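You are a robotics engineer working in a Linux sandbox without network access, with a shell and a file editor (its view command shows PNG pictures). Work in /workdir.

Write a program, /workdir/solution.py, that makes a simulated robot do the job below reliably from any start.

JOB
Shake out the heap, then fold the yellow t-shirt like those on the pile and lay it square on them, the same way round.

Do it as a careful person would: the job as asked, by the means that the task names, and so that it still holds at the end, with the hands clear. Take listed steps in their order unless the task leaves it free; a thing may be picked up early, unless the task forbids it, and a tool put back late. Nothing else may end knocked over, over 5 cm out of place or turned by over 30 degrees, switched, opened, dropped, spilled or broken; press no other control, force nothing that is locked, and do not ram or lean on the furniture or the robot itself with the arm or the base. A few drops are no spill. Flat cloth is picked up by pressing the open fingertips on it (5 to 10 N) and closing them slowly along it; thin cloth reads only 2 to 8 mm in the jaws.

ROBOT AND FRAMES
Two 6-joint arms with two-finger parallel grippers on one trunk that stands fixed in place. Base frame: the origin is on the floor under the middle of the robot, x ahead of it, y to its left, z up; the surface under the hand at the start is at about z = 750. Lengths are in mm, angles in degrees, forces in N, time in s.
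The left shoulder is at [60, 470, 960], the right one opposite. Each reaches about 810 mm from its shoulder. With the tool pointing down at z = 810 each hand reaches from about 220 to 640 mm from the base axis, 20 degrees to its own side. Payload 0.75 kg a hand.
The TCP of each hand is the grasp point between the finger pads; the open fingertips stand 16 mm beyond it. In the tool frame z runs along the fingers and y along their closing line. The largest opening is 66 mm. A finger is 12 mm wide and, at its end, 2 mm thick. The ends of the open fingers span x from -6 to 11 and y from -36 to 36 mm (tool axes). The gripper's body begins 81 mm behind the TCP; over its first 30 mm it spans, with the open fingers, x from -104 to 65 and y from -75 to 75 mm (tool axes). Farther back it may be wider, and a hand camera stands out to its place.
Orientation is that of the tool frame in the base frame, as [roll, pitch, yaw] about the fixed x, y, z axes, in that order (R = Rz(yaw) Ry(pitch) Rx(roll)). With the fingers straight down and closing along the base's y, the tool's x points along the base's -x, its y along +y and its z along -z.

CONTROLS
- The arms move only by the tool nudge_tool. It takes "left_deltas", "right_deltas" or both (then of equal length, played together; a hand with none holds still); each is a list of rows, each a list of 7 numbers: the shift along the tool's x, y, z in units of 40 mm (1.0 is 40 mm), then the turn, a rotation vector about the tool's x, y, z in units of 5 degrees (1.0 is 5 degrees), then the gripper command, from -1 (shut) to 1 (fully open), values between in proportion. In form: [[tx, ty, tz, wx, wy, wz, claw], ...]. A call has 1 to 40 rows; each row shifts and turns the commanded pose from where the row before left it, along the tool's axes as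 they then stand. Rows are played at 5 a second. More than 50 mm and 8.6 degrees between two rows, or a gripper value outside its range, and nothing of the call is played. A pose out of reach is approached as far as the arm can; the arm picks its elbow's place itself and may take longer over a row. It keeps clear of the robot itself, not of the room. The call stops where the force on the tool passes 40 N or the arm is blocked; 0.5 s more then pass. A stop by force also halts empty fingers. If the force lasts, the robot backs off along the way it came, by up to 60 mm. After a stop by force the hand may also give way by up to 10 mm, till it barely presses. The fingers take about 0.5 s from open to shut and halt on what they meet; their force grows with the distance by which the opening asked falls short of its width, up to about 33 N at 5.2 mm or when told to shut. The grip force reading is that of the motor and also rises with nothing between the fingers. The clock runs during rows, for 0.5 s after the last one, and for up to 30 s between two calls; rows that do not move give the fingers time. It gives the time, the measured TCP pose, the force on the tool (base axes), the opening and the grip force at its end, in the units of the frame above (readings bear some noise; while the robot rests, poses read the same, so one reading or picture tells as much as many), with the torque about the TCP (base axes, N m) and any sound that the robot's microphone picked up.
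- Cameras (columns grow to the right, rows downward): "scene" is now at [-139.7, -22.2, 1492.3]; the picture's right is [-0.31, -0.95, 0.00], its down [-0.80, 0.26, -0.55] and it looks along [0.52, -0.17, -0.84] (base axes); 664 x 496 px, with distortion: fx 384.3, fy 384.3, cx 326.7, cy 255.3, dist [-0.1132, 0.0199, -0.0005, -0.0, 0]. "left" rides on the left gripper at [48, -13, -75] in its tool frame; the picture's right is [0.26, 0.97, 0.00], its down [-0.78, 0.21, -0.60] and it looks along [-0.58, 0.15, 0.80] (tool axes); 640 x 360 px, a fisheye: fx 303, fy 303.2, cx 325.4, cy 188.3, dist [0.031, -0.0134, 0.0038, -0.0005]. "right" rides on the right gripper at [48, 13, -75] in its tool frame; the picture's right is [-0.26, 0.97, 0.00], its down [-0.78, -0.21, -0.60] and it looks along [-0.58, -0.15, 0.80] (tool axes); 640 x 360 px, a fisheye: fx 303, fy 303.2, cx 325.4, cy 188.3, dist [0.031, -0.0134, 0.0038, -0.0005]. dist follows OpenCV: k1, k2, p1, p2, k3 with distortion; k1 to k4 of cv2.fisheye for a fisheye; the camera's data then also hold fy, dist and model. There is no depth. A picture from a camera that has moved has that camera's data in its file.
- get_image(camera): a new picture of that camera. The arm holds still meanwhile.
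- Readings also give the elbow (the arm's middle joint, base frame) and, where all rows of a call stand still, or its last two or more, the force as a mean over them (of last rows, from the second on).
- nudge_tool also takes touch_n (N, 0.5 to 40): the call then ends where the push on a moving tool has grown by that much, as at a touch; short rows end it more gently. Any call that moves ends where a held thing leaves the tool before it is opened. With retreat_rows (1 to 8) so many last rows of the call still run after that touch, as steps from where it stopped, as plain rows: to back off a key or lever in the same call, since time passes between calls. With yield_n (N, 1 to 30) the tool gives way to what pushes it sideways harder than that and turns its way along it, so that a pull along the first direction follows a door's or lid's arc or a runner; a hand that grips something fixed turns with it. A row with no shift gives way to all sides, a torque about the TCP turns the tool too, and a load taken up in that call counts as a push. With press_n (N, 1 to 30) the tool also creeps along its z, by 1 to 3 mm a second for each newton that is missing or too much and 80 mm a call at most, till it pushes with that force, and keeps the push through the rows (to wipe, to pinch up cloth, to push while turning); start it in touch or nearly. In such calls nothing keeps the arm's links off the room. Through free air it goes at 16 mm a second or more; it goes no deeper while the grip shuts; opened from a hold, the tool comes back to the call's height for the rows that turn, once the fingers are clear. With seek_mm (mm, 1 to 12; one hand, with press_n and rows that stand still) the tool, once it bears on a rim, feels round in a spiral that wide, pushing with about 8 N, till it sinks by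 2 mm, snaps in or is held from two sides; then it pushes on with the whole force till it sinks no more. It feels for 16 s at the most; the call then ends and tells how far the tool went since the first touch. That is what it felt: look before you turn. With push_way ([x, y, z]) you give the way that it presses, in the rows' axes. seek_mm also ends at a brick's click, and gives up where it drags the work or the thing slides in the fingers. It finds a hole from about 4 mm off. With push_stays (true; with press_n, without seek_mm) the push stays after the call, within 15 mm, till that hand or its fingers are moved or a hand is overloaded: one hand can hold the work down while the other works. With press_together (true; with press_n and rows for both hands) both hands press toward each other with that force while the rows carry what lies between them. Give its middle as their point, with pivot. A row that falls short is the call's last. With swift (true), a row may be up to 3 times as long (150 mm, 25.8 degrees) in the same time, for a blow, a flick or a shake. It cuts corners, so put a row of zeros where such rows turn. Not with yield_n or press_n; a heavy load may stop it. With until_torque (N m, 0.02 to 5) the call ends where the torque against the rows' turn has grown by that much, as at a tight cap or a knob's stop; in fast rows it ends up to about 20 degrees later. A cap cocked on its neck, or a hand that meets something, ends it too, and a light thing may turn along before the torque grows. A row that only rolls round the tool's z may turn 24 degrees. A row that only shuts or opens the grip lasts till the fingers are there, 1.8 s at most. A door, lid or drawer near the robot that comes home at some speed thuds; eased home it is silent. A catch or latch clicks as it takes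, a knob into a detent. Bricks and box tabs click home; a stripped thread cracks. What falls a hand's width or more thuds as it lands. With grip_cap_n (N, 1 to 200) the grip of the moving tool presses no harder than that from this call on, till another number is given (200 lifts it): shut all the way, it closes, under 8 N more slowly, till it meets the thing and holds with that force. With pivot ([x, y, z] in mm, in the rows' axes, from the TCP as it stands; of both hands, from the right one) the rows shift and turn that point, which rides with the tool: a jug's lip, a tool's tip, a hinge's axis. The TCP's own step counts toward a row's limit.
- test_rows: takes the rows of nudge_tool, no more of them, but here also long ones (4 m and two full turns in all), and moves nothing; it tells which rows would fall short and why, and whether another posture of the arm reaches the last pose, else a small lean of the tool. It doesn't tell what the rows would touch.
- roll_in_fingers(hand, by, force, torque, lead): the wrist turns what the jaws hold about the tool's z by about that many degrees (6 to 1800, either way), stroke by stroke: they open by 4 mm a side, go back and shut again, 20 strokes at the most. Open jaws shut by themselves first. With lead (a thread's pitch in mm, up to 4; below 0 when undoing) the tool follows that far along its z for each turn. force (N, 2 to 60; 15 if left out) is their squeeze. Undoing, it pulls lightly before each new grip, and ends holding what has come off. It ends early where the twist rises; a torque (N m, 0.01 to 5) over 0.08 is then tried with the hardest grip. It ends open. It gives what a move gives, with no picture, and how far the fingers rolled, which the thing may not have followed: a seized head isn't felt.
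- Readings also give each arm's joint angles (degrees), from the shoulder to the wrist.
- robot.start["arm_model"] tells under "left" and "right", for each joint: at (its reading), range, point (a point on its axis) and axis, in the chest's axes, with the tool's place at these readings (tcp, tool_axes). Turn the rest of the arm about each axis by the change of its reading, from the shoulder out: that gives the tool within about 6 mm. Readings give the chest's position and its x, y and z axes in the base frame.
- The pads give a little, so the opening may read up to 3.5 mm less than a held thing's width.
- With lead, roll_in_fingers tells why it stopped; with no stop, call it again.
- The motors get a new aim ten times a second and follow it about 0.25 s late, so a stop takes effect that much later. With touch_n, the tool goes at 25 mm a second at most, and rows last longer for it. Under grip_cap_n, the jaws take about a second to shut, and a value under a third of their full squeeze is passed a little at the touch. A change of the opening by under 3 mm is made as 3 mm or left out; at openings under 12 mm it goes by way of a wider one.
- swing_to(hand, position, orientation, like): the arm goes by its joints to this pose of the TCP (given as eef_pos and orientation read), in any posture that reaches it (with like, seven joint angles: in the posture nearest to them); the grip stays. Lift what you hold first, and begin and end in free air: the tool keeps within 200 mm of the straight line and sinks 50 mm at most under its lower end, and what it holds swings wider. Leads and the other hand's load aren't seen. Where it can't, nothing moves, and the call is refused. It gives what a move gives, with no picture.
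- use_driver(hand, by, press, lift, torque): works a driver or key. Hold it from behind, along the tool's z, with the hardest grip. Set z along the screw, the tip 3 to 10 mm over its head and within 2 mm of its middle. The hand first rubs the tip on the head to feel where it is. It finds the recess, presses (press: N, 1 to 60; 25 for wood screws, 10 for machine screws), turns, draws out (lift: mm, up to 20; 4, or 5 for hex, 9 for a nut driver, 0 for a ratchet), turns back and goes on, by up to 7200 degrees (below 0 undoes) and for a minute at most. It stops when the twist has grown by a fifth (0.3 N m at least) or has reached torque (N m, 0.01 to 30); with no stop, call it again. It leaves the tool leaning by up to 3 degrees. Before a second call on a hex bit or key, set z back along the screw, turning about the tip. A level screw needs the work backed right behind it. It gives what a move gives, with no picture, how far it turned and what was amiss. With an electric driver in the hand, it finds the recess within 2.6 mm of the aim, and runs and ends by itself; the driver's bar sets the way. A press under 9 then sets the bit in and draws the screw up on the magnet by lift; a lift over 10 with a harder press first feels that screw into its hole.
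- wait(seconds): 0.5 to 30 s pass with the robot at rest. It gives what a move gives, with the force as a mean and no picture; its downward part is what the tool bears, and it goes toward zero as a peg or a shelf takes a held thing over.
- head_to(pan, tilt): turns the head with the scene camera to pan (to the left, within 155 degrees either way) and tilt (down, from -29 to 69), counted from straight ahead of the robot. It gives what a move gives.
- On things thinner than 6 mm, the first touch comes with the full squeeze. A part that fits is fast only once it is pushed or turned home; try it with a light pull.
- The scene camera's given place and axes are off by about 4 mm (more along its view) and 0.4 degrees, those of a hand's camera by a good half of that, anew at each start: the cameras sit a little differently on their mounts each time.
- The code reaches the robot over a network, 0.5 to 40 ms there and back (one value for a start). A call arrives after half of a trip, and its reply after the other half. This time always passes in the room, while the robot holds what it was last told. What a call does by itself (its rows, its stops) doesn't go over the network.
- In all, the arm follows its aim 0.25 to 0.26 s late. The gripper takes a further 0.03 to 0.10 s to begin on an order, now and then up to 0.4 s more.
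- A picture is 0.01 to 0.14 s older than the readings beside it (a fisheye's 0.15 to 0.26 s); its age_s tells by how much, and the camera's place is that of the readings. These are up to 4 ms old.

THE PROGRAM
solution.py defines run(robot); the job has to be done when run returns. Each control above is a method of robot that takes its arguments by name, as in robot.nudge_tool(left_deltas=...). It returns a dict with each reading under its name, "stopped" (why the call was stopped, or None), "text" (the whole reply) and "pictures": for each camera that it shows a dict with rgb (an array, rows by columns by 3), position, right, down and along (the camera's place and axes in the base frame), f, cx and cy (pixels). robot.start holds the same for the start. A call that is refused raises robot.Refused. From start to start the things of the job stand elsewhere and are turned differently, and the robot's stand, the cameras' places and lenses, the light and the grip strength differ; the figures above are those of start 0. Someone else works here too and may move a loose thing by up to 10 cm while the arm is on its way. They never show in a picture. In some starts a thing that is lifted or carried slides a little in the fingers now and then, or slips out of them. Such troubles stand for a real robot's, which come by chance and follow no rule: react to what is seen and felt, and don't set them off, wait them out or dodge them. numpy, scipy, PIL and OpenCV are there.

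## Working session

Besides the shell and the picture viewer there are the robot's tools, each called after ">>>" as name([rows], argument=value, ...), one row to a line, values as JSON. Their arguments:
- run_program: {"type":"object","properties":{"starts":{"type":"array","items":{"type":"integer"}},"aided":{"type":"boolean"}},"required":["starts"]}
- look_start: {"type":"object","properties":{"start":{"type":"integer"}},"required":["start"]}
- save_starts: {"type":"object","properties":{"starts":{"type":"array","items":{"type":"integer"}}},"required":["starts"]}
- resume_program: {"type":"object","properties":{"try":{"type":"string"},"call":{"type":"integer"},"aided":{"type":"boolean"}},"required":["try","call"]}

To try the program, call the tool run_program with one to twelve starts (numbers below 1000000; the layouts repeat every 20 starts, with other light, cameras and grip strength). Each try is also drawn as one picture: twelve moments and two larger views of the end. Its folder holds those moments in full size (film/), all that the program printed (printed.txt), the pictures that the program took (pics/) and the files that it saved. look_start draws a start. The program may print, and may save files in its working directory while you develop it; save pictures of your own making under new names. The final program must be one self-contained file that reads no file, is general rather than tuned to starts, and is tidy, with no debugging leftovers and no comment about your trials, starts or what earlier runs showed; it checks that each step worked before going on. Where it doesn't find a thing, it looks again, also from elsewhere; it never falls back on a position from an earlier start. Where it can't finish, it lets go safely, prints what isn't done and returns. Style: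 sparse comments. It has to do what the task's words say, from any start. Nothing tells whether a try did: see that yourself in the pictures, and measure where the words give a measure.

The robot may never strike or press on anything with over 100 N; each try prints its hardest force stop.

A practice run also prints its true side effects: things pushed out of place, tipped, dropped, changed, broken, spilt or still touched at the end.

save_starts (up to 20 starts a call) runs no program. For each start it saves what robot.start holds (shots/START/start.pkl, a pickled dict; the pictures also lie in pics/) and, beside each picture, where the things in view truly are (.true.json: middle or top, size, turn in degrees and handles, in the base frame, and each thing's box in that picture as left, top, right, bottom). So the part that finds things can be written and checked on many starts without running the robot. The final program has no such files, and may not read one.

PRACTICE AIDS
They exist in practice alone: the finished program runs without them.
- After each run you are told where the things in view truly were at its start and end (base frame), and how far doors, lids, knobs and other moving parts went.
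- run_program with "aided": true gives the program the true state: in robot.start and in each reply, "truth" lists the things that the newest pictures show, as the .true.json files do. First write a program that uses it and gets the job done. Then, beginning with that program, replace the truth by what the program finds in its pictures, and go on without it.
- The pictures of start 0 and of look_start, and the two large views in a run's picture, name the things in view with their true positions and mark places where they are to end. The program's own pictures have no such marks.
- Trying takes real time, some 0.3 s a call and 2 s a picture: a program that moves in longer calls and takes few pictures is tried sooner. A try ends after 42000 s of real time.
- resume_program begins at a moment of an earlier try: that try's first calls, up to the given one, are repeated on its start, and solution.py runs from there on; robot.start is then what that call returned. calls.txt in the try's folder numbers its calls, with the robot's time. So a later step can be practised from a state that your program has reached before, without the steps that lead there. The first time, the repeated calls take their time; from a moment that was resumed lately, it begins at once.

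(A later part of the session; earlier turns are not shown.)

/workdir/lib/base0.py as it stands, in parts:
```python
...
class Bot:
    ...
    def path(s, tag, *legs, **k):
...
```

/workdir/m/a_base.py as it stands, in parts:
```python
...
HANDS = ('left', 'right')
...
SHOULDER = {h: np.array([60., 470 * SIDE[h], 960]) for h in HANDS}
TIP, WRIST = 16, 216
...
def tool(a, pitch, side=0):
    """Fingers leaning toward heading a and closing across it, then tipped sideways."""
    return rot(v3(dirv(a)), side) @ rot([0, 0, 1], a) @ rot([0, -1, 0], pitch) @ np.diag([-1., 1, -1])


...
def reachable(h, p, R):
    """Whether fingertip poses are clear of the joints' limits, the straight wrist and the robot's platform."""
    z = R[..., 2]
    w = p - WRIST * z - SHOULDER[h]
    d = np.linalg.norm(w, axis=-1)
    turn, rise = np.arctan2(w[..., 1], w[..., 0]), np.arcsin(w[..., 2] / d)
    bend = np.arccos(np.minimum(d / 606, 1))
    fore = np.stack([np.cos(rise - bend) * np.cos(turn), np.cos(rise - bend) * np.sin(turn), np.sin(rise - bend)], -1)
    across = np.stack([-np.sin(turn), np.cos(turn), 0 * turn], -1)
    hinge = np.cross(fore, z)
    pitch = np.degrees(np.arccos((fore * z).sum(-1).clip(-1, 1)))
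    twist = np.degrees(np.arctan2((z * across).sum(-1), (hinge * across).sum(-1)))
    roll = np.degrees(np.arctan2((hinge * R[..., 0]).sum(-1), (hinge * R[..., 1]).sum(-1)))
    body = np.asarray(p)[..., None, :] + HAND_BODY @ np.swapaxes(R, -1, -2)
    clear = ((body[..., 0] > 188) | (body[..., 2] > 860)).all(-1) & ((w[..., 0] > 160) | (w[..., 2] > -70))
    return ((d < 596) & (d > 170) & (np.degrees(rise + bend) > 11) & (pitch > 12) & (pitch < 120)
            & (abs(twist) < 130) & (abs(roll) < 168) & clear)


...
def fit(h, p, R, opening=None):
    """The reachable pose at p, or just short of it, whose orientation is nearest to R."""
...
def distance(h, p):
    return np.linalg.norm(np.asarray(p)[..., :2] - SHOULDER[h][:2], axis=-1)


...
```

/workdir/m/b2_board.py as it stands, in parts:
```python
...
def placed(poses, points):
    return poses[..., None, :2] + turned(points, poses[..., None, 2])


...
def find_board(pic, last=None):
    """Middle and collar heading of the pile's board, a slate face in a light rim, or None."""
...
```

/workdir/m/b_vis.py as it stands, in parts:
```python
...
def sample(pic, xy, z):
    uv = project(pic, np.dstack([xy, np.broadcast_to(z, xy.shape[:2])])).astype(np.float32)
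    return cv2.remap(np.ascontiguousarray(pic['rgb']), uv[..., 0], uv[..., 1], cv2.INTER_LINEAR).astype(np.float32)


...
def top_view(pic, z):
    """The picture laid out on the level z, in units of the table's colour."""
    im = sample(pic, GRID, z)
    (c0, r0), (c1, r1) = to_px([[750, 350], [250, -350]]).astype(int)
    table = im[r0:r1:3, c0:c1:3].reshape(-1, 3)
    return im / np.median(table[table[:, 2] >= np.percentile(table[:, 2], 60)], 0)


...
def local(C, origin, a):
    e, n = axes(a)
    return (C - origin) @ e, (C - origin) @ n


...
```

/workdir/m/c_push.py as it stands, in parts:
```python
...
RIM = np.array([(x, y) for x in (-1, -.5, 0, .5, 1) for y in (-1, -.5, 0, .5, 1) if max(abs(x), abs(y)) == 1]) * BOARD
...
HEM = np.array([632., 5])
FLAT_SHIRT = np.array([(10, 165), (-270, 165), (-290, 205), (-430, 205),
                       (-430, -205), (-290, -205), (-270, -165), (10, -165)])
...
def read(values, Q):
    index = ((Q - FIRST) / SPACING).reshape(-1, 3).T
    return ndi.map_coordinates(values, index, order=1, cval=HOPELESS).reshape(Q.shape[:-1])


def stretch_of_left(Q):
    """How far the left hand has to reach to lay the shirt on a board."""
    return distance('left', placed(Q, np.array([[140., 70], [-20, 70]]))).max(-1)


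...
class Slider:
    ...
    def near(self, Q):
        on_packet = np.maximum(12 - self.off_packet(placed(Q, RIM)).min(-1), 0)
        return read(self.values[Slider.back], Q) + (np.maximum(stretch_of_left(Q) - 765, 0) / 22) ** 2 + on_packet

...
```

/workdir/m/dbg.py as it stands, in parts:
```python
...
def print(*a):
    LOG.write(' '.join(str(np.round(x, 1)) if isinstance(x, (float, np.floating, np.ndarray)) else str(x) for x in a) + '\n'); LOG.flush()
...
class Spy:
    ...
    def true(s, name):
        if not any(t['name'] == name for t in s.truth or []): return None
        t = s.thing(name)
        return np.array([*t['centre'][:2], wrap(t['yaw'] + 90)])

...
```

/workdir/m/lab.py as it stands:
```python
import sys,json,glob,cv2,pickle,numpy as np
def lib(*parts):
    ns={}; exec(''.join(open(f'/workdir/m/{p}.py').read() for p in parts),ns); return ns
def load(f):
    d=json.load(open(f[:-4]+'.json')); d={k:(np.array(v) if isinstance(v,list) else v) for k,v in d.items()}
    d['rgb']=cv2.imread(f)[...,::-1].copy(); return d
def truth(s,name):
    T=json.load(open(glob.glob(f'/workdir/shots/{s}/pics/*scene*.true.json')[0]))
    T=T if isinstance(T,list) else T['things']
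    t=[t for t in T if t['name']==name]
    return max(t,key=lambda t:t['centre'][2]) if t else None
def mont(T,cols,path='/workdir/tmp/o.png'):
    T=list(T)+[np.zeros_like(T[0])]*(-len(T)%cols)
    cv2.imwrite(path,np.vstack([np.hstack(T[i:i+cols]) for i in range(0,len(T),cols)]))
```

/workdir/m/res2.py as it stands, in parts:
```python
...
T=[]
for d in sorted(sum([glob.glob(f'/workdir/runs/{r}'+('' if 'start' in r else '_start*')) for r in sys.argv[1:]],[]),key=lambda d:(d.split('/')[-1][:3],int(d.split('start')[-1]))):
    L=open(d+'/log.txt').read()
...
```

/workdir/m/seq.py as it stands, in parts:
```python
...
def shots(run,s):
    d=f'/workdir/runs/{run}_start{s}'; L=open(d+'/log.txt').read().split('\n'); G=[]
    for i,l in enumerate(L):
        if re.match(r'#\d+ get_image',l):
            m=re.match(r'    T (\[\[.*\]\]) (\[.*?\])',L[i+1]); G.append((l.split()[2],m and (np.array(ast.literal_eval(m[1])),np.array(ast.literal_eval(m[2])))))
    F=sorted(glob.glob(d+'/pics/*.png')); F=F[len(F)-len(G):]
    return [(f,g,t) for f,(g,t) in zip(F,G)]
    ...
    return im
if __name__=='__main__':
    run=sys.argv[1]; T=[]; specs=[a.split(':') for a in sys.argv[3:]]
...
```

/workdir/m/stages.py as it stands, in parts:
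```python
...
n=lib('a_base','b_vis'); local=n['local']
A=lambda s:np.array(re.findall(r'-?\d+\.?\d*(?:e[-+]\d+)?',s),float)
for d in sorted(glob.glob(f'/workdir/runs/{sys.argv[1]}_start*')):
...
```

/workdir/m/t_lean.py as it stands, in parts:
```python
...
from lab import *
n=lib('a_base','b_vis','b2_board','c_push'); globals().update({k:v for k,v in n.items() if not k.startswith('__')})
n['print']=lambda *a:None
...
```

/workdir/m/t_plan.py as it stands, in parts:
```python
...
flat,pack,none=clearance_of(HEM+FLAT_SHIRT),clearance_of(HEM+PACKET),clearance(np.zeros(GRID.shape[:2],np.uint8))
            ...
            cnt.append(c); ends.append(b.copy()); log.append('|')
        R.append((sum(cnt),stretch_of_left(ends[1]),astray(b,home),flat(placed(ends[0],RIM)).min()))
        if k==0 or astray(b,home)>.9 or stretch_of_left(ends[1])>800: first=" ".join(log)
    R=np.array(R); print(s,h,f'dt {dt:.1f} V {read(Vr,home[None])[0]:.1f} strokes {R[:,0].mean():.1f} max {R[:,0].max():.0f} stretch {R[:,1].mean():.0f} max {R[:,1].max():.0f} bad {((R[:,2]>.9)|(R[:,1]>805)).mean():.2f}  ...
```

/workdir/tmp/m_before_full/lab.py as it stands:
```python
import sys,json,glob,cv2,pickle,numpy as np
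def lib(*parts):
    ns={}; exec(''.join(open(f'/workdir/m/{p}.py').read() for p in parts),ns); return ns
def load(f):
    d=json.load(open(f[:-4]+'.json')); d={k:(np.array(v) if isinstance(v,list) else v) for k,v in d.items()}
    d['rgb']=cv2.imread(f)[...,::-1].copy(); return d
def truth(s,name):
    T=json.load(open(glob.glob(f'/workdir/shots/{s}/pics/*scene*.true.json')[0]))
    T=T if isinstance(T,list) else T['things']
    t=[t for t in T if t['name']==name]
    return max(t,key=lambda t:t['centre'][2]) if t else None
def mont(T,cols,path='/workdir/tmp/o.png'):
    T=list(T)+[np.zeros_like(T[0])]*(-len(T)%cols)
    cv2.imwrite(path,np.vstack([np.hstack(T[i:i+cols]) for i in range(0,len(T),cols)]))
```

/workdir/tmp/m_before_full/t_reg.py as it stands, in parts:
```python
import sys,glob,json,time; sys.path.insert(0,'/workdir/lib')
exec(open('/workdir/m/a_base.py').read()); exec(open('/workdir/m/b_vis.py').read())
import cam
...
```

```bash
cd /workdir && cp m/c_push.py m/c_push_042.bak && cp m/d_job.py m/d_job_042.bak && cp m/b_vis.py m/b_vis_042.bak && python3 - <<'E'
p='/workdir/m/c_push.py'; s=open(p).read()
s=s.replace("np.array([[140., 70], [-20, 70]])","np.array([[140., 70], [-135, 62]])").replace("stretch_of_left(Q) - 765, 0) / 22)","stretch_of_left(Q) - 750, 0) / 20)")
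open(p,'w').write(s)
p='/workdir/m/t_plan.py'; s=open(p).read()
s=s.replace("flat(placed(ends[0],RIM)).min()))","flat(placed(ends[0],RIM)).min(),*ends[1],distance('left',placed(ends[1],np.array([[-135.,62]])))[0]))").replace("room {R[:,3].min():.0f}'","room {R[:,3].min():.0f} near {R[:,4:7].mean(0).round()} rel {R[:,7].mean():.0f} {R[:,7].max():.0f}'")
open(p,'w').write(s)
E
python3 m/t_plan.py 16 "X=1"
```

```text
0 (400, -417, -9) dt 2.4 V 3.1 strokes 2.4 max 4 stretch 763 max 777 bad 0.00 astray 0.23 max 0.44 room 78 near [ 380. -272.   24.] rel 761 777
1 (457, -375, 25) dt 2.2 V 3.6 strokes 2.4 max 4 stretch 767 max 780 bad 0.00 astray 0.34 max 0.62 room 52 near [ 398. -273.   23.] rel 763 780
2 (427, -331, -31) dt 1.9 V 10.7 strokes 7.6 max 13 stretch 755 max 865 bad 0.12 astray 0.96 max 4.34 room 0 near [ 373. -242.   12.] rel 699 752
3 (419, -434, 29) dt 2.0 V 3.1 strokes 2.5 max 5 stretch 760 max 777 bad 0.00 astray 0.34 max 0.88 room 106 near [ 357. -244.    7.] rel 686 710
4 (455, -352, 25) dt 1.9 V 4.0 strokes 2.4 max 4 stretch 772 max 785 bad 0.00 astray 0.27 max 0.48 room 28 near [ 409. -272.   24.] rel 766 780
5 (435, -306, -3) dt 1.9 V 5.8 strokes 3.2 max 4 stretch 773 max 788 bad 0.00 astray 0.47 max 0.70 room 36 near [ 412. -272.   23.] rel 767 781
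6 (497, -311, -27) dt 1.9 V 15.0 strokes 7.3 max 9 stretch 788 max 809 bad 0.06 astray 0.63 max 0.80 room 6 near [ 465. -238.   19.] rel 740 768
7 (371, -382, 16) dt 2.2 V 3.0 strokes 3.1 max 5 stretch 751 max 765 bad 0.00 astray 0.36 max 0.63 room 66 near [ 350. -247.   10.] rel 694 735
8 (467, -337, -3) dt 2.0 V 6.0 strokes 4.2 max 6 stretch 774 max 783 bad 0.00 astray 0.39 max 0.61 room 106 near [ 406. -273.   23.] rel 765 779
9 (382, -352, -4) dt 1.9 V 2.9 strokes 2.0 max 2 stretch 757 max 766 bad 0.00 astray 0.25 max 0.45 room 24 near [ 369. -263.   16.] rel 730 748
11 (423, -391, 10) dt 2.0 V 2.9 strokes 2.4 max 6 stretch 760 max 767 bad 0.00 astray 0.26 max 0.47 room 84 near [ 386. -271.   23.] rel 757 767
12 (418, -234, 27) dt 1.9 V 6.1 strokes 3.6 max 5 stretch 773 max 786 bad 0.00 astray 0.42 max 0.77 room 22 near [ 416. -268.   22.] rel 760 784
13 (470, -339, 23) dt 1.9 V 5.5 strokes 2.8 max 4 stretch 776 max 790 bad 0.00 astray 0.40 max 0.65 room 18 near [ 416. -273.   24.] rel 769 790
14 (382, -438, 10) dt 2.2 V 2.9 strokes 2.1 max 3 stretch 751 max 767 bad 0.00 astray 0.24 max 0.41 room 122 near [ 349. -252.   11.] rel 702 731
15 (484, -300, 30) dt 1.9 V 7.1 strokes 3.9 max 8 stretch 781 max 794 bad 0.00 astray 0.30 max 0.65 room 24 near [ 466. -240.   23.] rel 751 792
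16 (493, -348, -14) dt 2.0 V 9.7 strokes 5.4 max 8 stretch 786 max 800 bad 0.00 astray 0.51 max 0.72 room 12 near [ 467. -244.   22.] rel 753 784
17 (407, -327, 3) dt 2.0 V 3.5 strokes 2.4 max 3 stretch 766 max 777 bad 0.00 astray 0.24 max 0.44 room 10 near [ 389. -260.   17.] rel 733 762
18 (503, -329, -17) dt 1.8 V 11.3 strokes 7.7 max 14 stretch 786 max 885 bad 0.06 astray 0.55 max 0.70 room 4 near [ 482. -239.   26.] rel 764 885
19 (401, -466, -1) dt 2.3 V 3.2 strokes 2.2 max 4 stretch 759 max 773 bad 0.00 astray 0.32 max 0.60 room 144 near [ 366. -274.   19.] rel 746 773
```

```bash
cd /workdir && ls runs/039_start210/ runs/039_start210/pics | head -30; ls shots/10/pics; python3 - <<'E'
import sys; sys.path.insert(0,'/workdir/m')
from lab import *
n=lib('a_base','b_vis','b2_board','c_push'); globals().update({k:v for k,v in n.items() if not k.startswith('__')})
f=sorted(glob.glob('/workdir/runs/039_start210/pics/*_scene.png'))[1]; pic=load(f)
U,V=np.meshgrid(np.arange(1200,0,-1.5),np.arange(900,-700,-1.5),indexing='ij')
im=sample(pic,np.dstack([U,V]),750)[...,::-1].astype(np.uint8).copy()
px=lambda p:(int((900-p[1])/1.5),int((1200-p[0])/1.5))
for h in HANDS: cv2.circle(im,px(SHOULDER[h]),int(730/1.5),(255,0,0),1); cv2.circle(im,px(SHOULDER[h]),5,(255,0,0),-1)
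cv2.polylines(im,[np.array([px(p) for p in HEM+FLAT_SHIRT])],True,(0,0,255),1)
for x in range(0,1200,200): cv2.putText(im,str(x),px((x,890)),0,.4,(0,255,0),1)
for y in range(-600,900,200): cv2.putText(im,str(y),px((10,y)),0,.4,(0,255,0),1)
raw=cv2.resize(pic['rgb'][...,::-1],(1071,800)); cv2.imwrite('/workdir/tmp/o.png',np.hstack([im,raw]))
print(json.load(open(glob.glob('/workdir/shots/10/pics/*scene*.true.json')[0])))
E
grep -E "^(Not done|Trying|choice|flat|goal|board|hem|   RETRY|SHORT)" runs/039_start210/log.txt | head -70
```

```text
runs/039_start210/:
calls.txt
film
film.png
log.txt
pics
printed.txt
solution.py

runs/039_start210/pics:
000_left.json
000_left.png
000_right.json
000_right.png
000_scene.json
000_scene.png
003_scene.json
003_scene.png
006_left.json
006_left.png
023_scene.json
023_scene.png
025_left.json
025_left.png
026_right.json
026_right.png
044_scene.json
044_scene.png
046_left.json
046_left.png
000_left.json
000_left.png
000_left.true.json
000_right.json
000_right.png
000_right.true.json
000_scene.json
000_scene.png
000_scene.true.json
{'time_s': 0.0, 'things': [{'name': 't-shirt', 'centre': [458.0, 145.0, 780.0], 'corners': [[564.0, 73.0, 752.0], [522.0, 231.0, 756.0], [374.0, 217.0, 759.0], [369.0, 99.0, 811.0]], 'top_z': 850.0, 'own_corners': [[438.0, 127.0, 762.0], [462.0, 127.0, 751.0], [546.0, 86.0, 751.0], [395.0, 228.0, 766.0]], 'lies_open': 0.22, 'neck': [498.0, 182.0, 752.0], 'box': [264, 233, 334, 297]}, {'name': 'folded t-shirt', 'centre': [625.0, -95.0, 793.0], 'size': [189.0, 229.0, 21.0], 'yaw': -11.0, 'tilt': 0, 'foot_top_z': [783.0, 804.0], 'box': [349, 195, 430, 247]}, {'name': 'folded t-shirt', 'centre': [626.0, -97.0, 772.0], 'size': [189.0, 229.0, 21.0], 'yaw': -12.0, 'tilt': 0, 'foot_top_z': [760.0, 784.0], 'box': [352, 225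, 429, 253]}, {'name': 'shirt board', 'centre': [624.0, -95.0, 756.0], 'size': [240.0, 260.0, 12.0], 'yaw': -11.0, 'tilt': 0, 'foot_top_z': [750.0, 762.0], 'box': [335, 208, 436, 270]}]}
board [633. -91.  78.] true None
hem 0 0 area 27.1
choice alone ['alone']
board [633. -91.  78.] true None
hem 55.1 -27 area 51.5
choice ends ['ends', 'alone']
board [632.  -91.   78.5] true None
hem 59.9 -3 area 87.3
choice third ['third', 'ends', 'alone']
board [632.  -90.   78.5] true None
hem 75.1 84 area 91.3
flat 92.0 319.1 -394.8 [466.5 277.3] 72.4
choice ends ['ends', 'alone']
board [632.  -90.   78.5] true None
hem 54.9 -15 area 95.2
choice third ['third', 'ends', 'alone']
Trying again: the fingers found nothing to press on
board [632.  -90.   78.5] true None
hem 52.7 -15 area 95.8
choice alone ['ends', 'alone']
board [633. -91.  78.] true None
hem 49.7 -15 area 48.5
choice ends ['ends', 'alone']
board [632.  -90.   78.5] true None
hem 58.2 -27 area 71.5
choice third ['third', 'ends', 'alone']
board [633. -91.  78.] true None
hem 55.2 -69 area 94.9
choice ends ['ends', 'alone']
Trying again: the fingers found nothing to press on
board [633. -91.  78.] true None
hem 55.2 18 area 94.6
choice alone ['ends', 'alone']
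Trying again: the fingers found nothing to press on
board [634. -91.  78.] true None
hem 56.0 -72 area 94.6
choice ends ['ends', 'alone']
Trying again: the fingers found nothing to press on
board [633. -91.  78.] true None
hem 56.6 21 area 94.8
choice alone ['ends', 'alone']
Trying again: the fingers found nothing to press on
board [633. -91.  78.] true None
hem 56.6 21 area 95.0
choice ends ['ends', 'alone']
Trying again: the fingers found nothing to press on
board [633. -91.  78.] true None
hem 56.3 18 area 95.2
choice alone ['ends', 'alone']
Trying again: the fingers found nothing to press on
Not done: the shirt would not lie flat
Not done: the shirt is not on the pile
```

View /workdir/tmp/o.png

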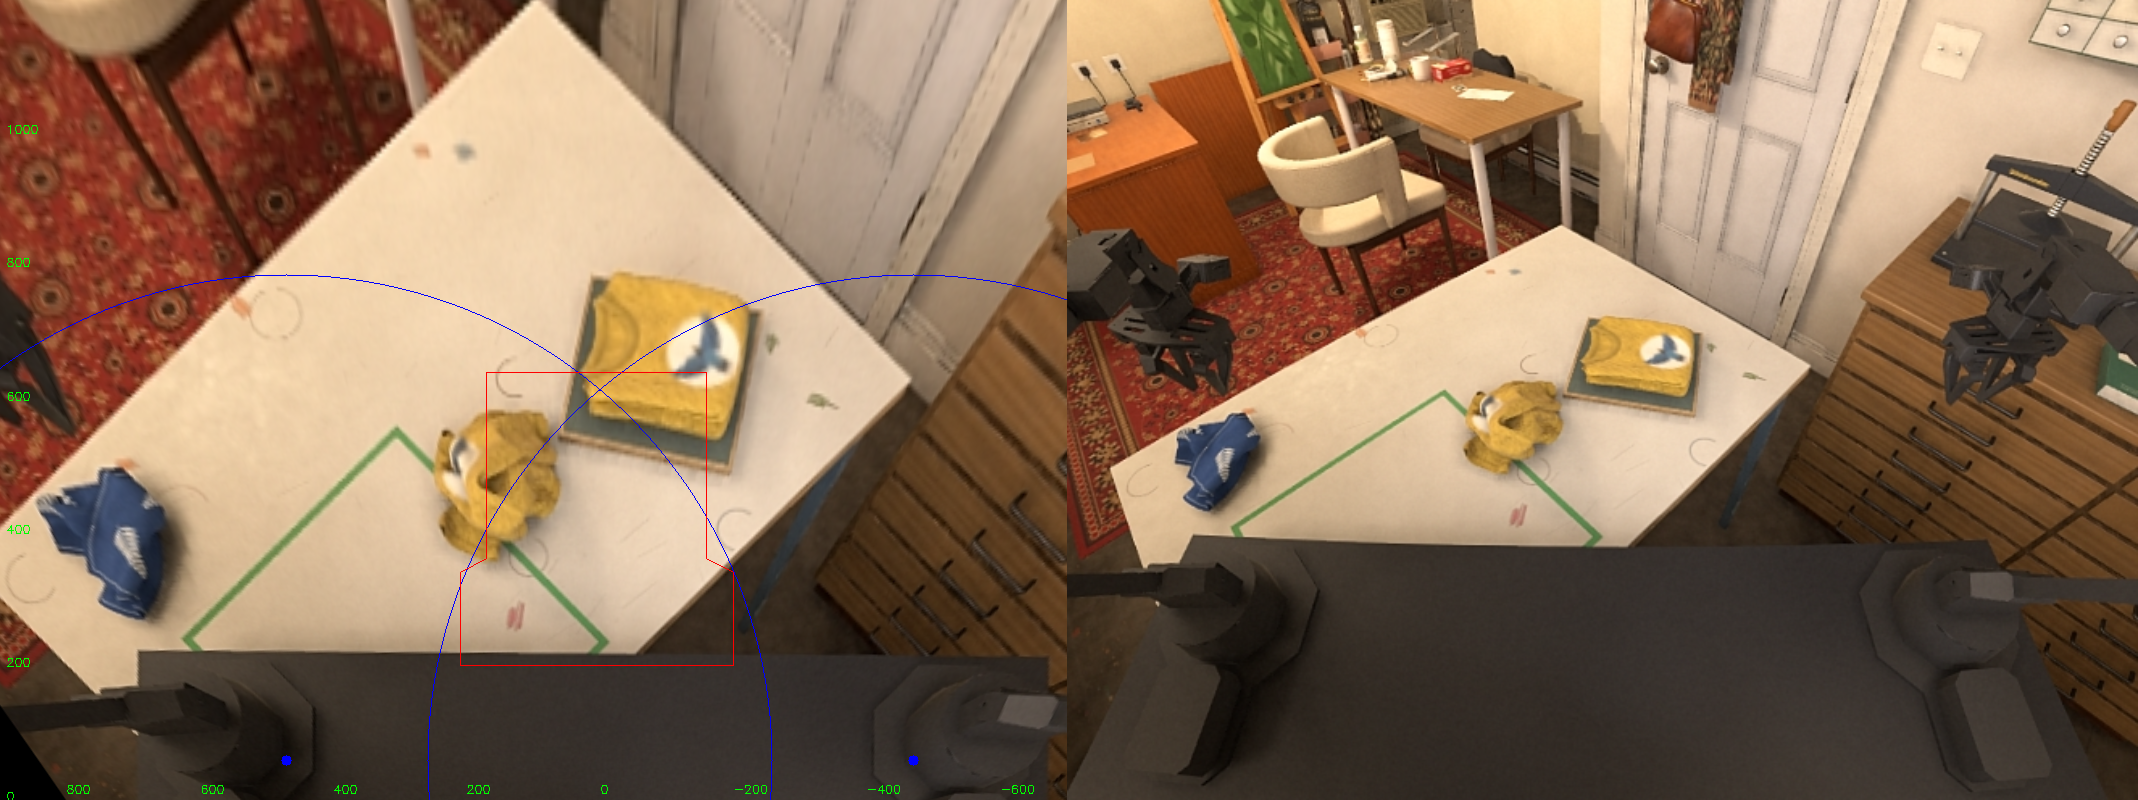

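```bash
cd /workdir && python3 - <<'E'
p='/workdir/m/c_push.py'; s=open(p).read()
s=s.replace("np.array([[140., 70], [-135, 62]])","np.array([[140., 70], [-110, 62]])").replace("stretch_of_left(Q) - 750, 0) / 20)","stretch_of_left(Q) - 762, 0) / 22)")
open(p,'w').write(s)
E
python3 m/t_plan.py 24 "X=1" | cut -c1-150; for d in runs/03[3-9]_start* runs/04*_start*; do if grep -q "check_pile.r" $d/log.txt 2>/dev/null; then echo -n "$(basename $d) "; fi; done
```

```text
0 (400, -417, -9) dt 2.3 V 2.5 strokes 2.1 max 3 stretch 762 max 776 bad 0.00 astray 0.24 max 0.53 room 78 near [ 383. -275.   24.] rel 763 782
1 (457, -375, 25) dt 2.1 V 2.6 strokes 2.3 max 4 stretch 769 max 785 bad 0.00 astray 0.26 max 0.59 room 52 near [ 405. -272.   24.] rel 766 790
2 (427, -331, -31) dt 1.9 V 9.8 strokes 7.2 max 11 stretch 758 max 801 bad 0.08 astray 0.71 max 2.01 room 6 near [ 386. -237.   12.] rel 698 780
3 (419, -434, 29) dt 2.1 V 2.6 strokes 2.3 max 5 stretch 767 max 782 bad 0.00 astray 0.28 max 0.75 room 106 near [ 357. -250.    6.] rel 691 717
4 (455, -352, 25) dt 2.0 V 2.7 strokes 2.3 max 5 stretch 770 max 783 bad 0.00 astray 0.26 max 0.58 room 28 near [ 411. -271.   25.] rel 769 790
5 (435, -306, -3) dt 1.9 V 4.6 strokes 3.5 max 6 stretch 778 max 794 bad 0.00 astray 0.46 max 0.69 room 26 near [ 414. -269.   21.] rel 757 783
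6 (497, -311, -27) dt 1.9 V 12.6 strokes 7.3 max 12 stretch 790 max 805 bad 0.04 astray 0.66 max 0.79 room 8 near [ 459. -249.   20.] rel 750 793
7 (371, -382, 16) dt 2.2 V 2.6 strokes 2.4 max 4 stretch 767 max 787 bad 0.00 astray 0.26 max 0.49 room 66 near [ 349. -264.    9.] rel 709 756
8 (467, -337, -3) dt 2.1 V 4.7 strokes 4.0 max 7 stretch 778 max 796 bad 0.00 astray 0.40 max 0.68 room 98 near [ 418. -273.   25.] rel 774 804
9 (382, -352, -4) dt 2.0 V 2.5 strokes 2.0 max 3 stretch 760 max 785 bad 0.00 astray 0.28 max 0.54 room 24 near [ 372. -264.   16.] rel 731 752
11 (423, -391, 10) dt 2.0 V 2.3 strokes 2.2 max 3 stretch 764 max 777 bad 0.00 astray 0.27 max 0.53 room 84 near [ 390. -275.   24.] rel 764 781
12 (418, -234, 27) dt 1.9 V 4.3 strokes 3.4 max 6 stretch 776 max 792 bad 0.00 astray 0.33 max 0.66 room 28 near [ 427. -269.   25.] rel 771 796
13 (470, -339, 23) dt 1.9 V 3.7 strokes 2.8 max 7 stretch 781 max 797 bad 0.00 astray 0.29 max 0.58 room 18 near [ 430. -274.   27.] rel 782 803
14 (382, -438, 10) dt 2.2 V 2.5 strokes 2.0 max 2 stretch 762 max 782 bad 0.00 astray 0.28 max 0.49 room 122 near [ 348. -263.   10.] rel 711 733
15 (484, -300, 30) dt 1.8 V 5.0 strokes 3.8 max 6 stretch 783 max 800 bad 0.00 astray 0.35 max 0.75 room 14 near [ 472. -246.   25.] rel 765 798
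16 (493, -348, -14) dt 2.0 V 7.5 strokes 4.8 max 8 stretch 788 max 801 bad 0.00 astray 0.49 max 0.66 room 28 near [ 470. -245.   22.] rel 756 802
17 (407, -327, 3) dt 1.9 V 2.8 strokes 2.2 max 3 stretch 770 max 783 bad 0.00 astray 0.26 max 0.47 room 10 near [ 392. -259.   15.] rel 728 774
18 (503, -329, -17) dt 1.8 V 9.1 strokes 5.8 max 10 stretch 780 max 826 bad 0.12 astray 0.58 max 0.72 room 16 near [ 471. -232.   22.] rel 743 787
19 (401, -466, -1) dt 2.3 V 2.5 strokes 2.1 max 3 stretch 758 max 775 bad 0.00 astray 0.24 max 0.52 room 144 near [ 366. -277.   21.] rel 754 772
036_start1 036_start15 036_start18 036_start19 036_start2 036_start3 036_start4 036_start5 036_start7 037_start100 037_start102 037_start105 037_start106 037_start108 037_start112 037_start114 037_start115 037_start116 037_start118 039_start200 039_start201 039_start202 039_start203 039_start204 039_start205 039_start206 039_start207 039_start208 039_start209 039_start211 042_start200 042_start201 042_start202 042_start203 042_start204 042_start205 042_start206 042_start207 042_start208 042_start209 042_start211 042_start212 
```

```bash
cd /workdir && cat > m/t_top.py <<'E'
import sys,re; sys.path.insert(0,'/workdir/m')
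from seq import *
n=lib('a_base','b_vis','b2_board'); globals().update({k:v for k,v in n.items() if not k.startswith('__') and k not in('print',)})
A=lambda s:np.array(re.findall(r'-?\d+\.?\d*(?:e[-+]\d+)?',s),float)
def cases(*runs):
    for r in runs:
        for d in sorted(glob.glob(f'/workdir/runs/{r}'+('' if 'start' in r else '_start*'))):
            run,s=d.split('/')[-1].split('_start'); L=open(d+'/log.txt').read().split('\n'); S=iter(shots(run,s)); b=tb=T=None
            for i,l in enumerate(L):
                if l.startswith('board ['): b=A(l.split('true')[0]); tb=A(l.split('true')[1])
                if re.match(r'#\d+ get_image',l):
                    f,tag,t=next(S)
                    if tag.endswith('.s'): T=t
                    if re.match('(check_pile|fault).*\.r',tag): yield f'{run}_{s}',load(f),b,(np.array(local(T[1][:2],tb[:2],tb[2])) if T and len(tb) else None)
if __name__=='__main__':
    T=[]
    for name,pic,b,neck in cases(*sys.argv[1:]):
        seen=find_board(pic,b); print(name,b,None if seen is None else seen-b,neck)
        if seen is None: continue
        d=np.dstack(np.meshgrid(np.arange(160,-160,-1.),np.arange(140,-140,-1.),indexing='ij'))
        im=sample(pic,placed(seen+.15*(b-seen)*[1,1,0],d),825)
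        g=np.log(im[...,:2].sum(-1)+8); dark=cv2.morphologyEx(cv2.GaussianBlur(g,(0,0),1.2),cv2.MORPH_BLACKHAT,cv2.getStructuringElement(2,(11,11)))
        o=np.hstack([im[...,::-1],np.dstack([dark*1500]*3)]).clip(0,255).astype(np.uint8); cv2.putText(o,name,(4,14),0,.5,(255,0,0),2); T.append(o)
    mont(T,3)
E
python3 m/t_top.py 042
```

```text
042_200 [ 408.  -404.   -10.5] None [118.17452612   3.57510499]
042_201 [ 463. -379.   27.] None [114.5241204    4.49731538]
042_202 [ 401.  -334.   -16.5] None [114.57999624 -22.28058488]
042_203 [ 426.  -443.    26.5] None [119.69130652 -28.33709836]
042_204 [ 453.  -347.    23.5] None [119.41292618  12.51211658]
042_205 [ 434. -330.    8.] None [117.08180923   6.77125897]
042_206 [ 492.  -296.   -10.5] None [106.5328855   17.76919544]
042_207 [ 391.  -389.    19.5] None [117.15451305  14.65674156]
042_208 [ 470. -332.    0.] None [96.86305959  8.69181729]
042_209 [ 381. -344.   -9.] None [121.07463386   9.05168686]
042_211 [ 426.  -400.     5.5] None [104.46955577  37.28420465]
042_212 [ 415. -231.   27.] None [ 1.21198182e+02 -2.56151415e-02]/workdir/m/t_top.py:14: SyntaxWarning: invalid escape sequence '\.'
  if re.match('(check_pile|fault).*\.r',tag): yield f'{run}_{s}',load(f),b,(np.array(local(T[1][:2],tb[:2],tb[2])) if T and len(tb) else None)
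<string>:283: RuntimeWarning: divide by zero encountered in divide
<string>:283: RuntimeWarning: invalid value encountered in divide
<string>:531: RuntimeWarning: invalid value encountered in subtract
Traceback (most recent call last):
  File "/workdir/m/t_top.py", line 24, in <module>
    mont(T,3)
    ~~~~^^^^^
  File "/workdir/m/lab.py", line 13, in mont
    T=list(T)+[np.zeros_like(T[0])]*(-len(T)%cols)
                             ~^^^
IndexError: list index out of range
```

View /workdir/tmp/o.png

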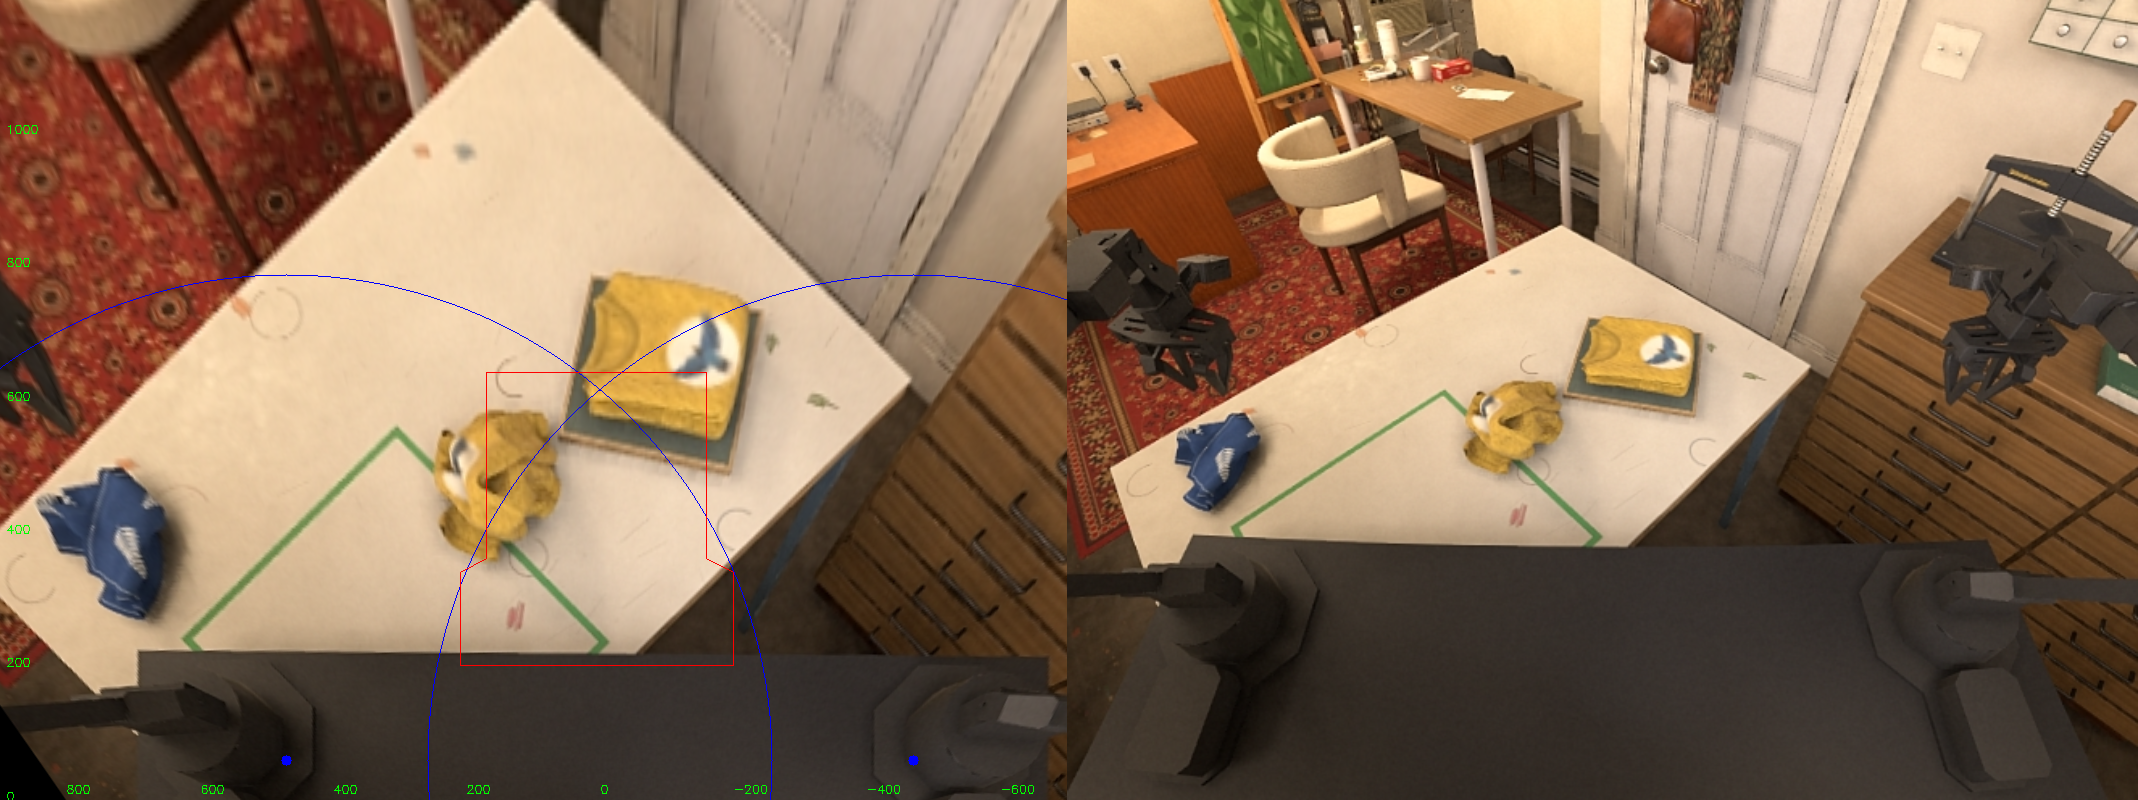

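```bash
cd /workdir && cp m/c_push_042.bak m/c_push.py && sed -n 345,354p runs/042_start208/log.txt | cut -c1-200; cat > m/t_tw.py <<'E'
import sys; sys.path.insert(0,'/workdir/m')
from lab import *
n=lib('a_base','b_vis','b2_board','c_push'); globals().update({k:v for k,v in n.items() if not k.startswith('__')})
n['print']=lambda *a:None
def ang(h,p,R):
    z = R[..., 2]; w = p - WRIST * z - SHOULDER[h]; d = np.linalg.norm(w, axis=-1)
    turn, rise = np.arctan2(w[..., 1], w[..., 0]), np.arcsin(w[..., 2] / d); bend = np.arccos(np.minimum(d / 606, 1))
    fore = np.stack([np.cos(rise - bend) * np.cos(turn), np.cos(rise - bend) * np.sin(turn), np.sin(rise - bend)], -1)
    across = np.stack([-np.sin(turn), np.cos(turn), 0 * turn], -1); hinge = np.cross(fore, z)
    return np.round([d,np.degrees(np.arctan2((z * across).sum(-1), (hinge * across).sum(-1))),np.degrees(np.arccos((fore * z).sum(-1).clip(-1, 1))),np.degrees(np.arctan2((hinge * R[..., 0]).sum(-1), (hinge * R[..., 1]).sum(-1)))])
if __name__=='__main__':
  for p in ((555.1,-168.8,1026.1),(555.1,-168.8,961),(535,-175,1026),(535,-175,1010),(550,-165,1000)):
    p=np.array(p); R=tool(17-90,42,18); q,R2,_=fit('left',p,R); print(p,q-p,np.degrees(Rot.from_matrix(R2@R.T).as_rotvec()).round(),ang('left',q,R2))
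E
python3 m/t_tw.py; grep -h "^    l .* q \[" runs/042_start*/log.txt runs/039_start20*/log.txt | sed 's/.*q \[//; s/\]//' | python3 -c "
import sys,numpy as np
q=np.array([[float(x) for x in l.split(',')] for l in sys.stdin]); print(len(q))
for lo,hi in((0,12),(12,20),(20,30),(30,40),(40,50),(50,130)):
    m=(abs(q[:,1])>=lo)&(abs(q[:,1])<hi); print(lo,hi,m.sum(),np.percentile(abs(q[m,0]),[50,90,99,100]) if m.any() else '')"
grep -h "^    r .* q \[" runs/042_start*/log.txt runs/039_start20*/log.txt | sed 's/.*q \[//; s/\]//' | python3 -c "
import sys,numpy as np
q=np.array([[float(x) for x in l.split(',')] for l in sys.stdin]); print(len(q))
for lo,hi in((0,12),(12,20),(20,30),(30,40),(40,50),(50,130)):
    m=(abs(q[:,1])>=lo)&(abs(q[:,1])<hi); print(lo,hi,m.sum(),np.percentile(abs(q[m,0]),[50,90,99,100]) if m.any() else '')"
```

```text
#124 nudge_tool turn_onto_pile<twice<fold_and_lay dt 111 06:07 clock 150.8 stop None
    l [367, 48, 1009] lag [-2, 2, -12] F [0, 0, -4] w 8.4 q [38, 54, -66]
    r [360, -76, 1018] lag [-1, -3, -12] F [2, 0, -6] w 8.1 q [21, 66, -50]
SHORT left 3 [ 555.1 -168.8 1026.1]
#125 nudge_tool turn_onto_pile<twice<fold_and_lay dt 185 06:10 clock 154.0 stop None
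    l [554, -167, 1022] lag [0, 0, -5] F [-2, 8, 8] w 8.1 q [124, 11, -140]
    r [582, -277, 1025] lag [-1, 6, -10] F [15, 5, 3] w 7.8 q [31, 82, -103]
#126 get_image turn_onto_pile<twice<fold_and_lay.s dt 4 06:10 clock None stop None
    T [[529, -237, 868], [575, -293, 885], [579, -273, 914], [558, -204, 936]] [595.0, -235.0, 850.0] 0.1 1063.0 | c [559.0, -235.0, 964.0] [[565, -315, 945], [620, -272, 872], [525, -142, 1003], [506
at hang [ 438. -263.   17.] [ 438.  -263.    16.5]
[ 555.1 -168.8 1026.1] [-1.83778457  2.37119124  0.        ] [-18. -49.  -0.] [596. 117.  14. -65.]
[ 555.1 -168.8  961. ] [0. 0. 0.] [-16. -45.  -0.] [596. 121.  14. -72.]
[ 535 -175 1026] [0. 0. 0.] [-16. -43.   0.] [596.  85.  14. -36.]
[ 535 -175 1010] [0. 0. 0.] [-15. -41.  -0.] [595.  82.  14. -34.]
[ 550 -165 1000] [0. 0. 0.] [-39.  -7.  -0.] [596. -73.  13.  84.]
2102
0 12 12 [145.   153.7  160.23 161.  ]
12 20 69 [ 11.    60.8  175.32 176.  ]
20 30 230 [  8.    67.1  146.58 175.  ]
30 40 432 [  6.  51. 176. 176.]
40 50 639 [  5.   53.2  64.  176. ]
50 130 720 [ 1.   23.   53.81 60.  ]
2444
0 12 0 
12 20 13 [ 2.  21.6 24.  24. ]
20 30 149 [12.  64.2 68.  68. ]
30 40 347 [ 6.  40.8 62.  65. ]
40 50 579 [ 4.  29.2 45.  51. ]
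50 130 1356 [ 4. 28. 43. 49.]
```

```bash
cd /workdir && python3 - <<'E'
p='/workdir/m/a_base.py'; s=open(p).read()
s=s.replace("(abs(twist) < 130)","(abs(twist) < np.minimum(3.2 * pitch, 130))")
open(p,'w').write(s)
p='/workdir/m/b_vis.py'; s=open(p).read()
s=s.replace("""    table = im[r0:r1:3, c0:c1:3].reshape(-1, 3)
    return im / np.median(table[table[:, 2] >= np.percentile(table[:, 2], 60)], 0)""","""    table = im[r0:r1:3, c0:c1:3].reshape(-1, 3)
    return im / np.median(table[table[:, 2] >= np.percentile(table[table.any(1), 2], 60)], 0)""")
open(p,'w').write(s)
E
sed -i "s/re.match('(check_pile|fault)/re.match(r'(check_pile|fault)/" m/t_top.py; python3 m/t_tw.py; python3 m/t_top.py 042
```

```text
[ 555.1 -168.8 1026.1] [-7.35113827  9.48476495  0.        ] [-18. -31.   0.] [595.  33.  13.   6.]
[ 555.1 -168.8  961. ] [-5.5133537   7.11357371  0.        ] [-28. -10.  -0.] [596. -36.  14.  55.]
[ 535 -175 1026] [-3.55791658  4.83127619  0.        ] [-25. -21.   0.] [596.   4.  14.  24.]
[ 535 -175 1010] [-1.77895829  2.4156381   0.        ] [-25. -21.   0.] [596.   4.  12.  24.]
[ 550 -165 1000] [-1.83274533  2.37508833  0.        ] [-28. -16.   0.] [596. -22.  12.  45.]
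042_200 [ 408.  -404.   -10.5] [-12. -14.  -1.] [118.17452612   3.57510499]
042_201 [ 463. -379.   27.] [-2.   1.  -4.5] [114.5241204    4.49731538]
042_202 [ 401.  -334.   -16.5] [-5. -2.  1.] [114.57999624 -22.28058488]
042_203 [ 426.  -443.    26.5] [ -8. -11.   0.] [119.69130652 -28.33709836]
042_204 [ 453.  -347.    23.5] [ 10.  -22.   -0.5] [119.41292618  12.51211658]
042_205 [ 434. -330.    8.] [-14.  14.   0.] [117.08180923   6.77125897]
042_206 [ 492.  -296.   -10.5] [12. -6.  0.] [106.5328855   17.76919544]
042_207 [ 391.  -389.    19.5] [-14.   16.    0.5] [117.15451305  14.65674156]
042_208 [ 470. -332.    0.] [ 13.  -20.    1.5] [96.86305959  8.69181729]
042_209 [ 381. -344.   -9.] [  8.  -18.    2.5] [121.07463386   9.05168686]
042_211 [ 426.  -400.     5.5] [10. 17.  3.] [104.46955577  37.28420465]
042_212 [ 415. -231.   27.] [12. 19. -3.] [ 1.21198182e+02 -2.56151415e-02]
```

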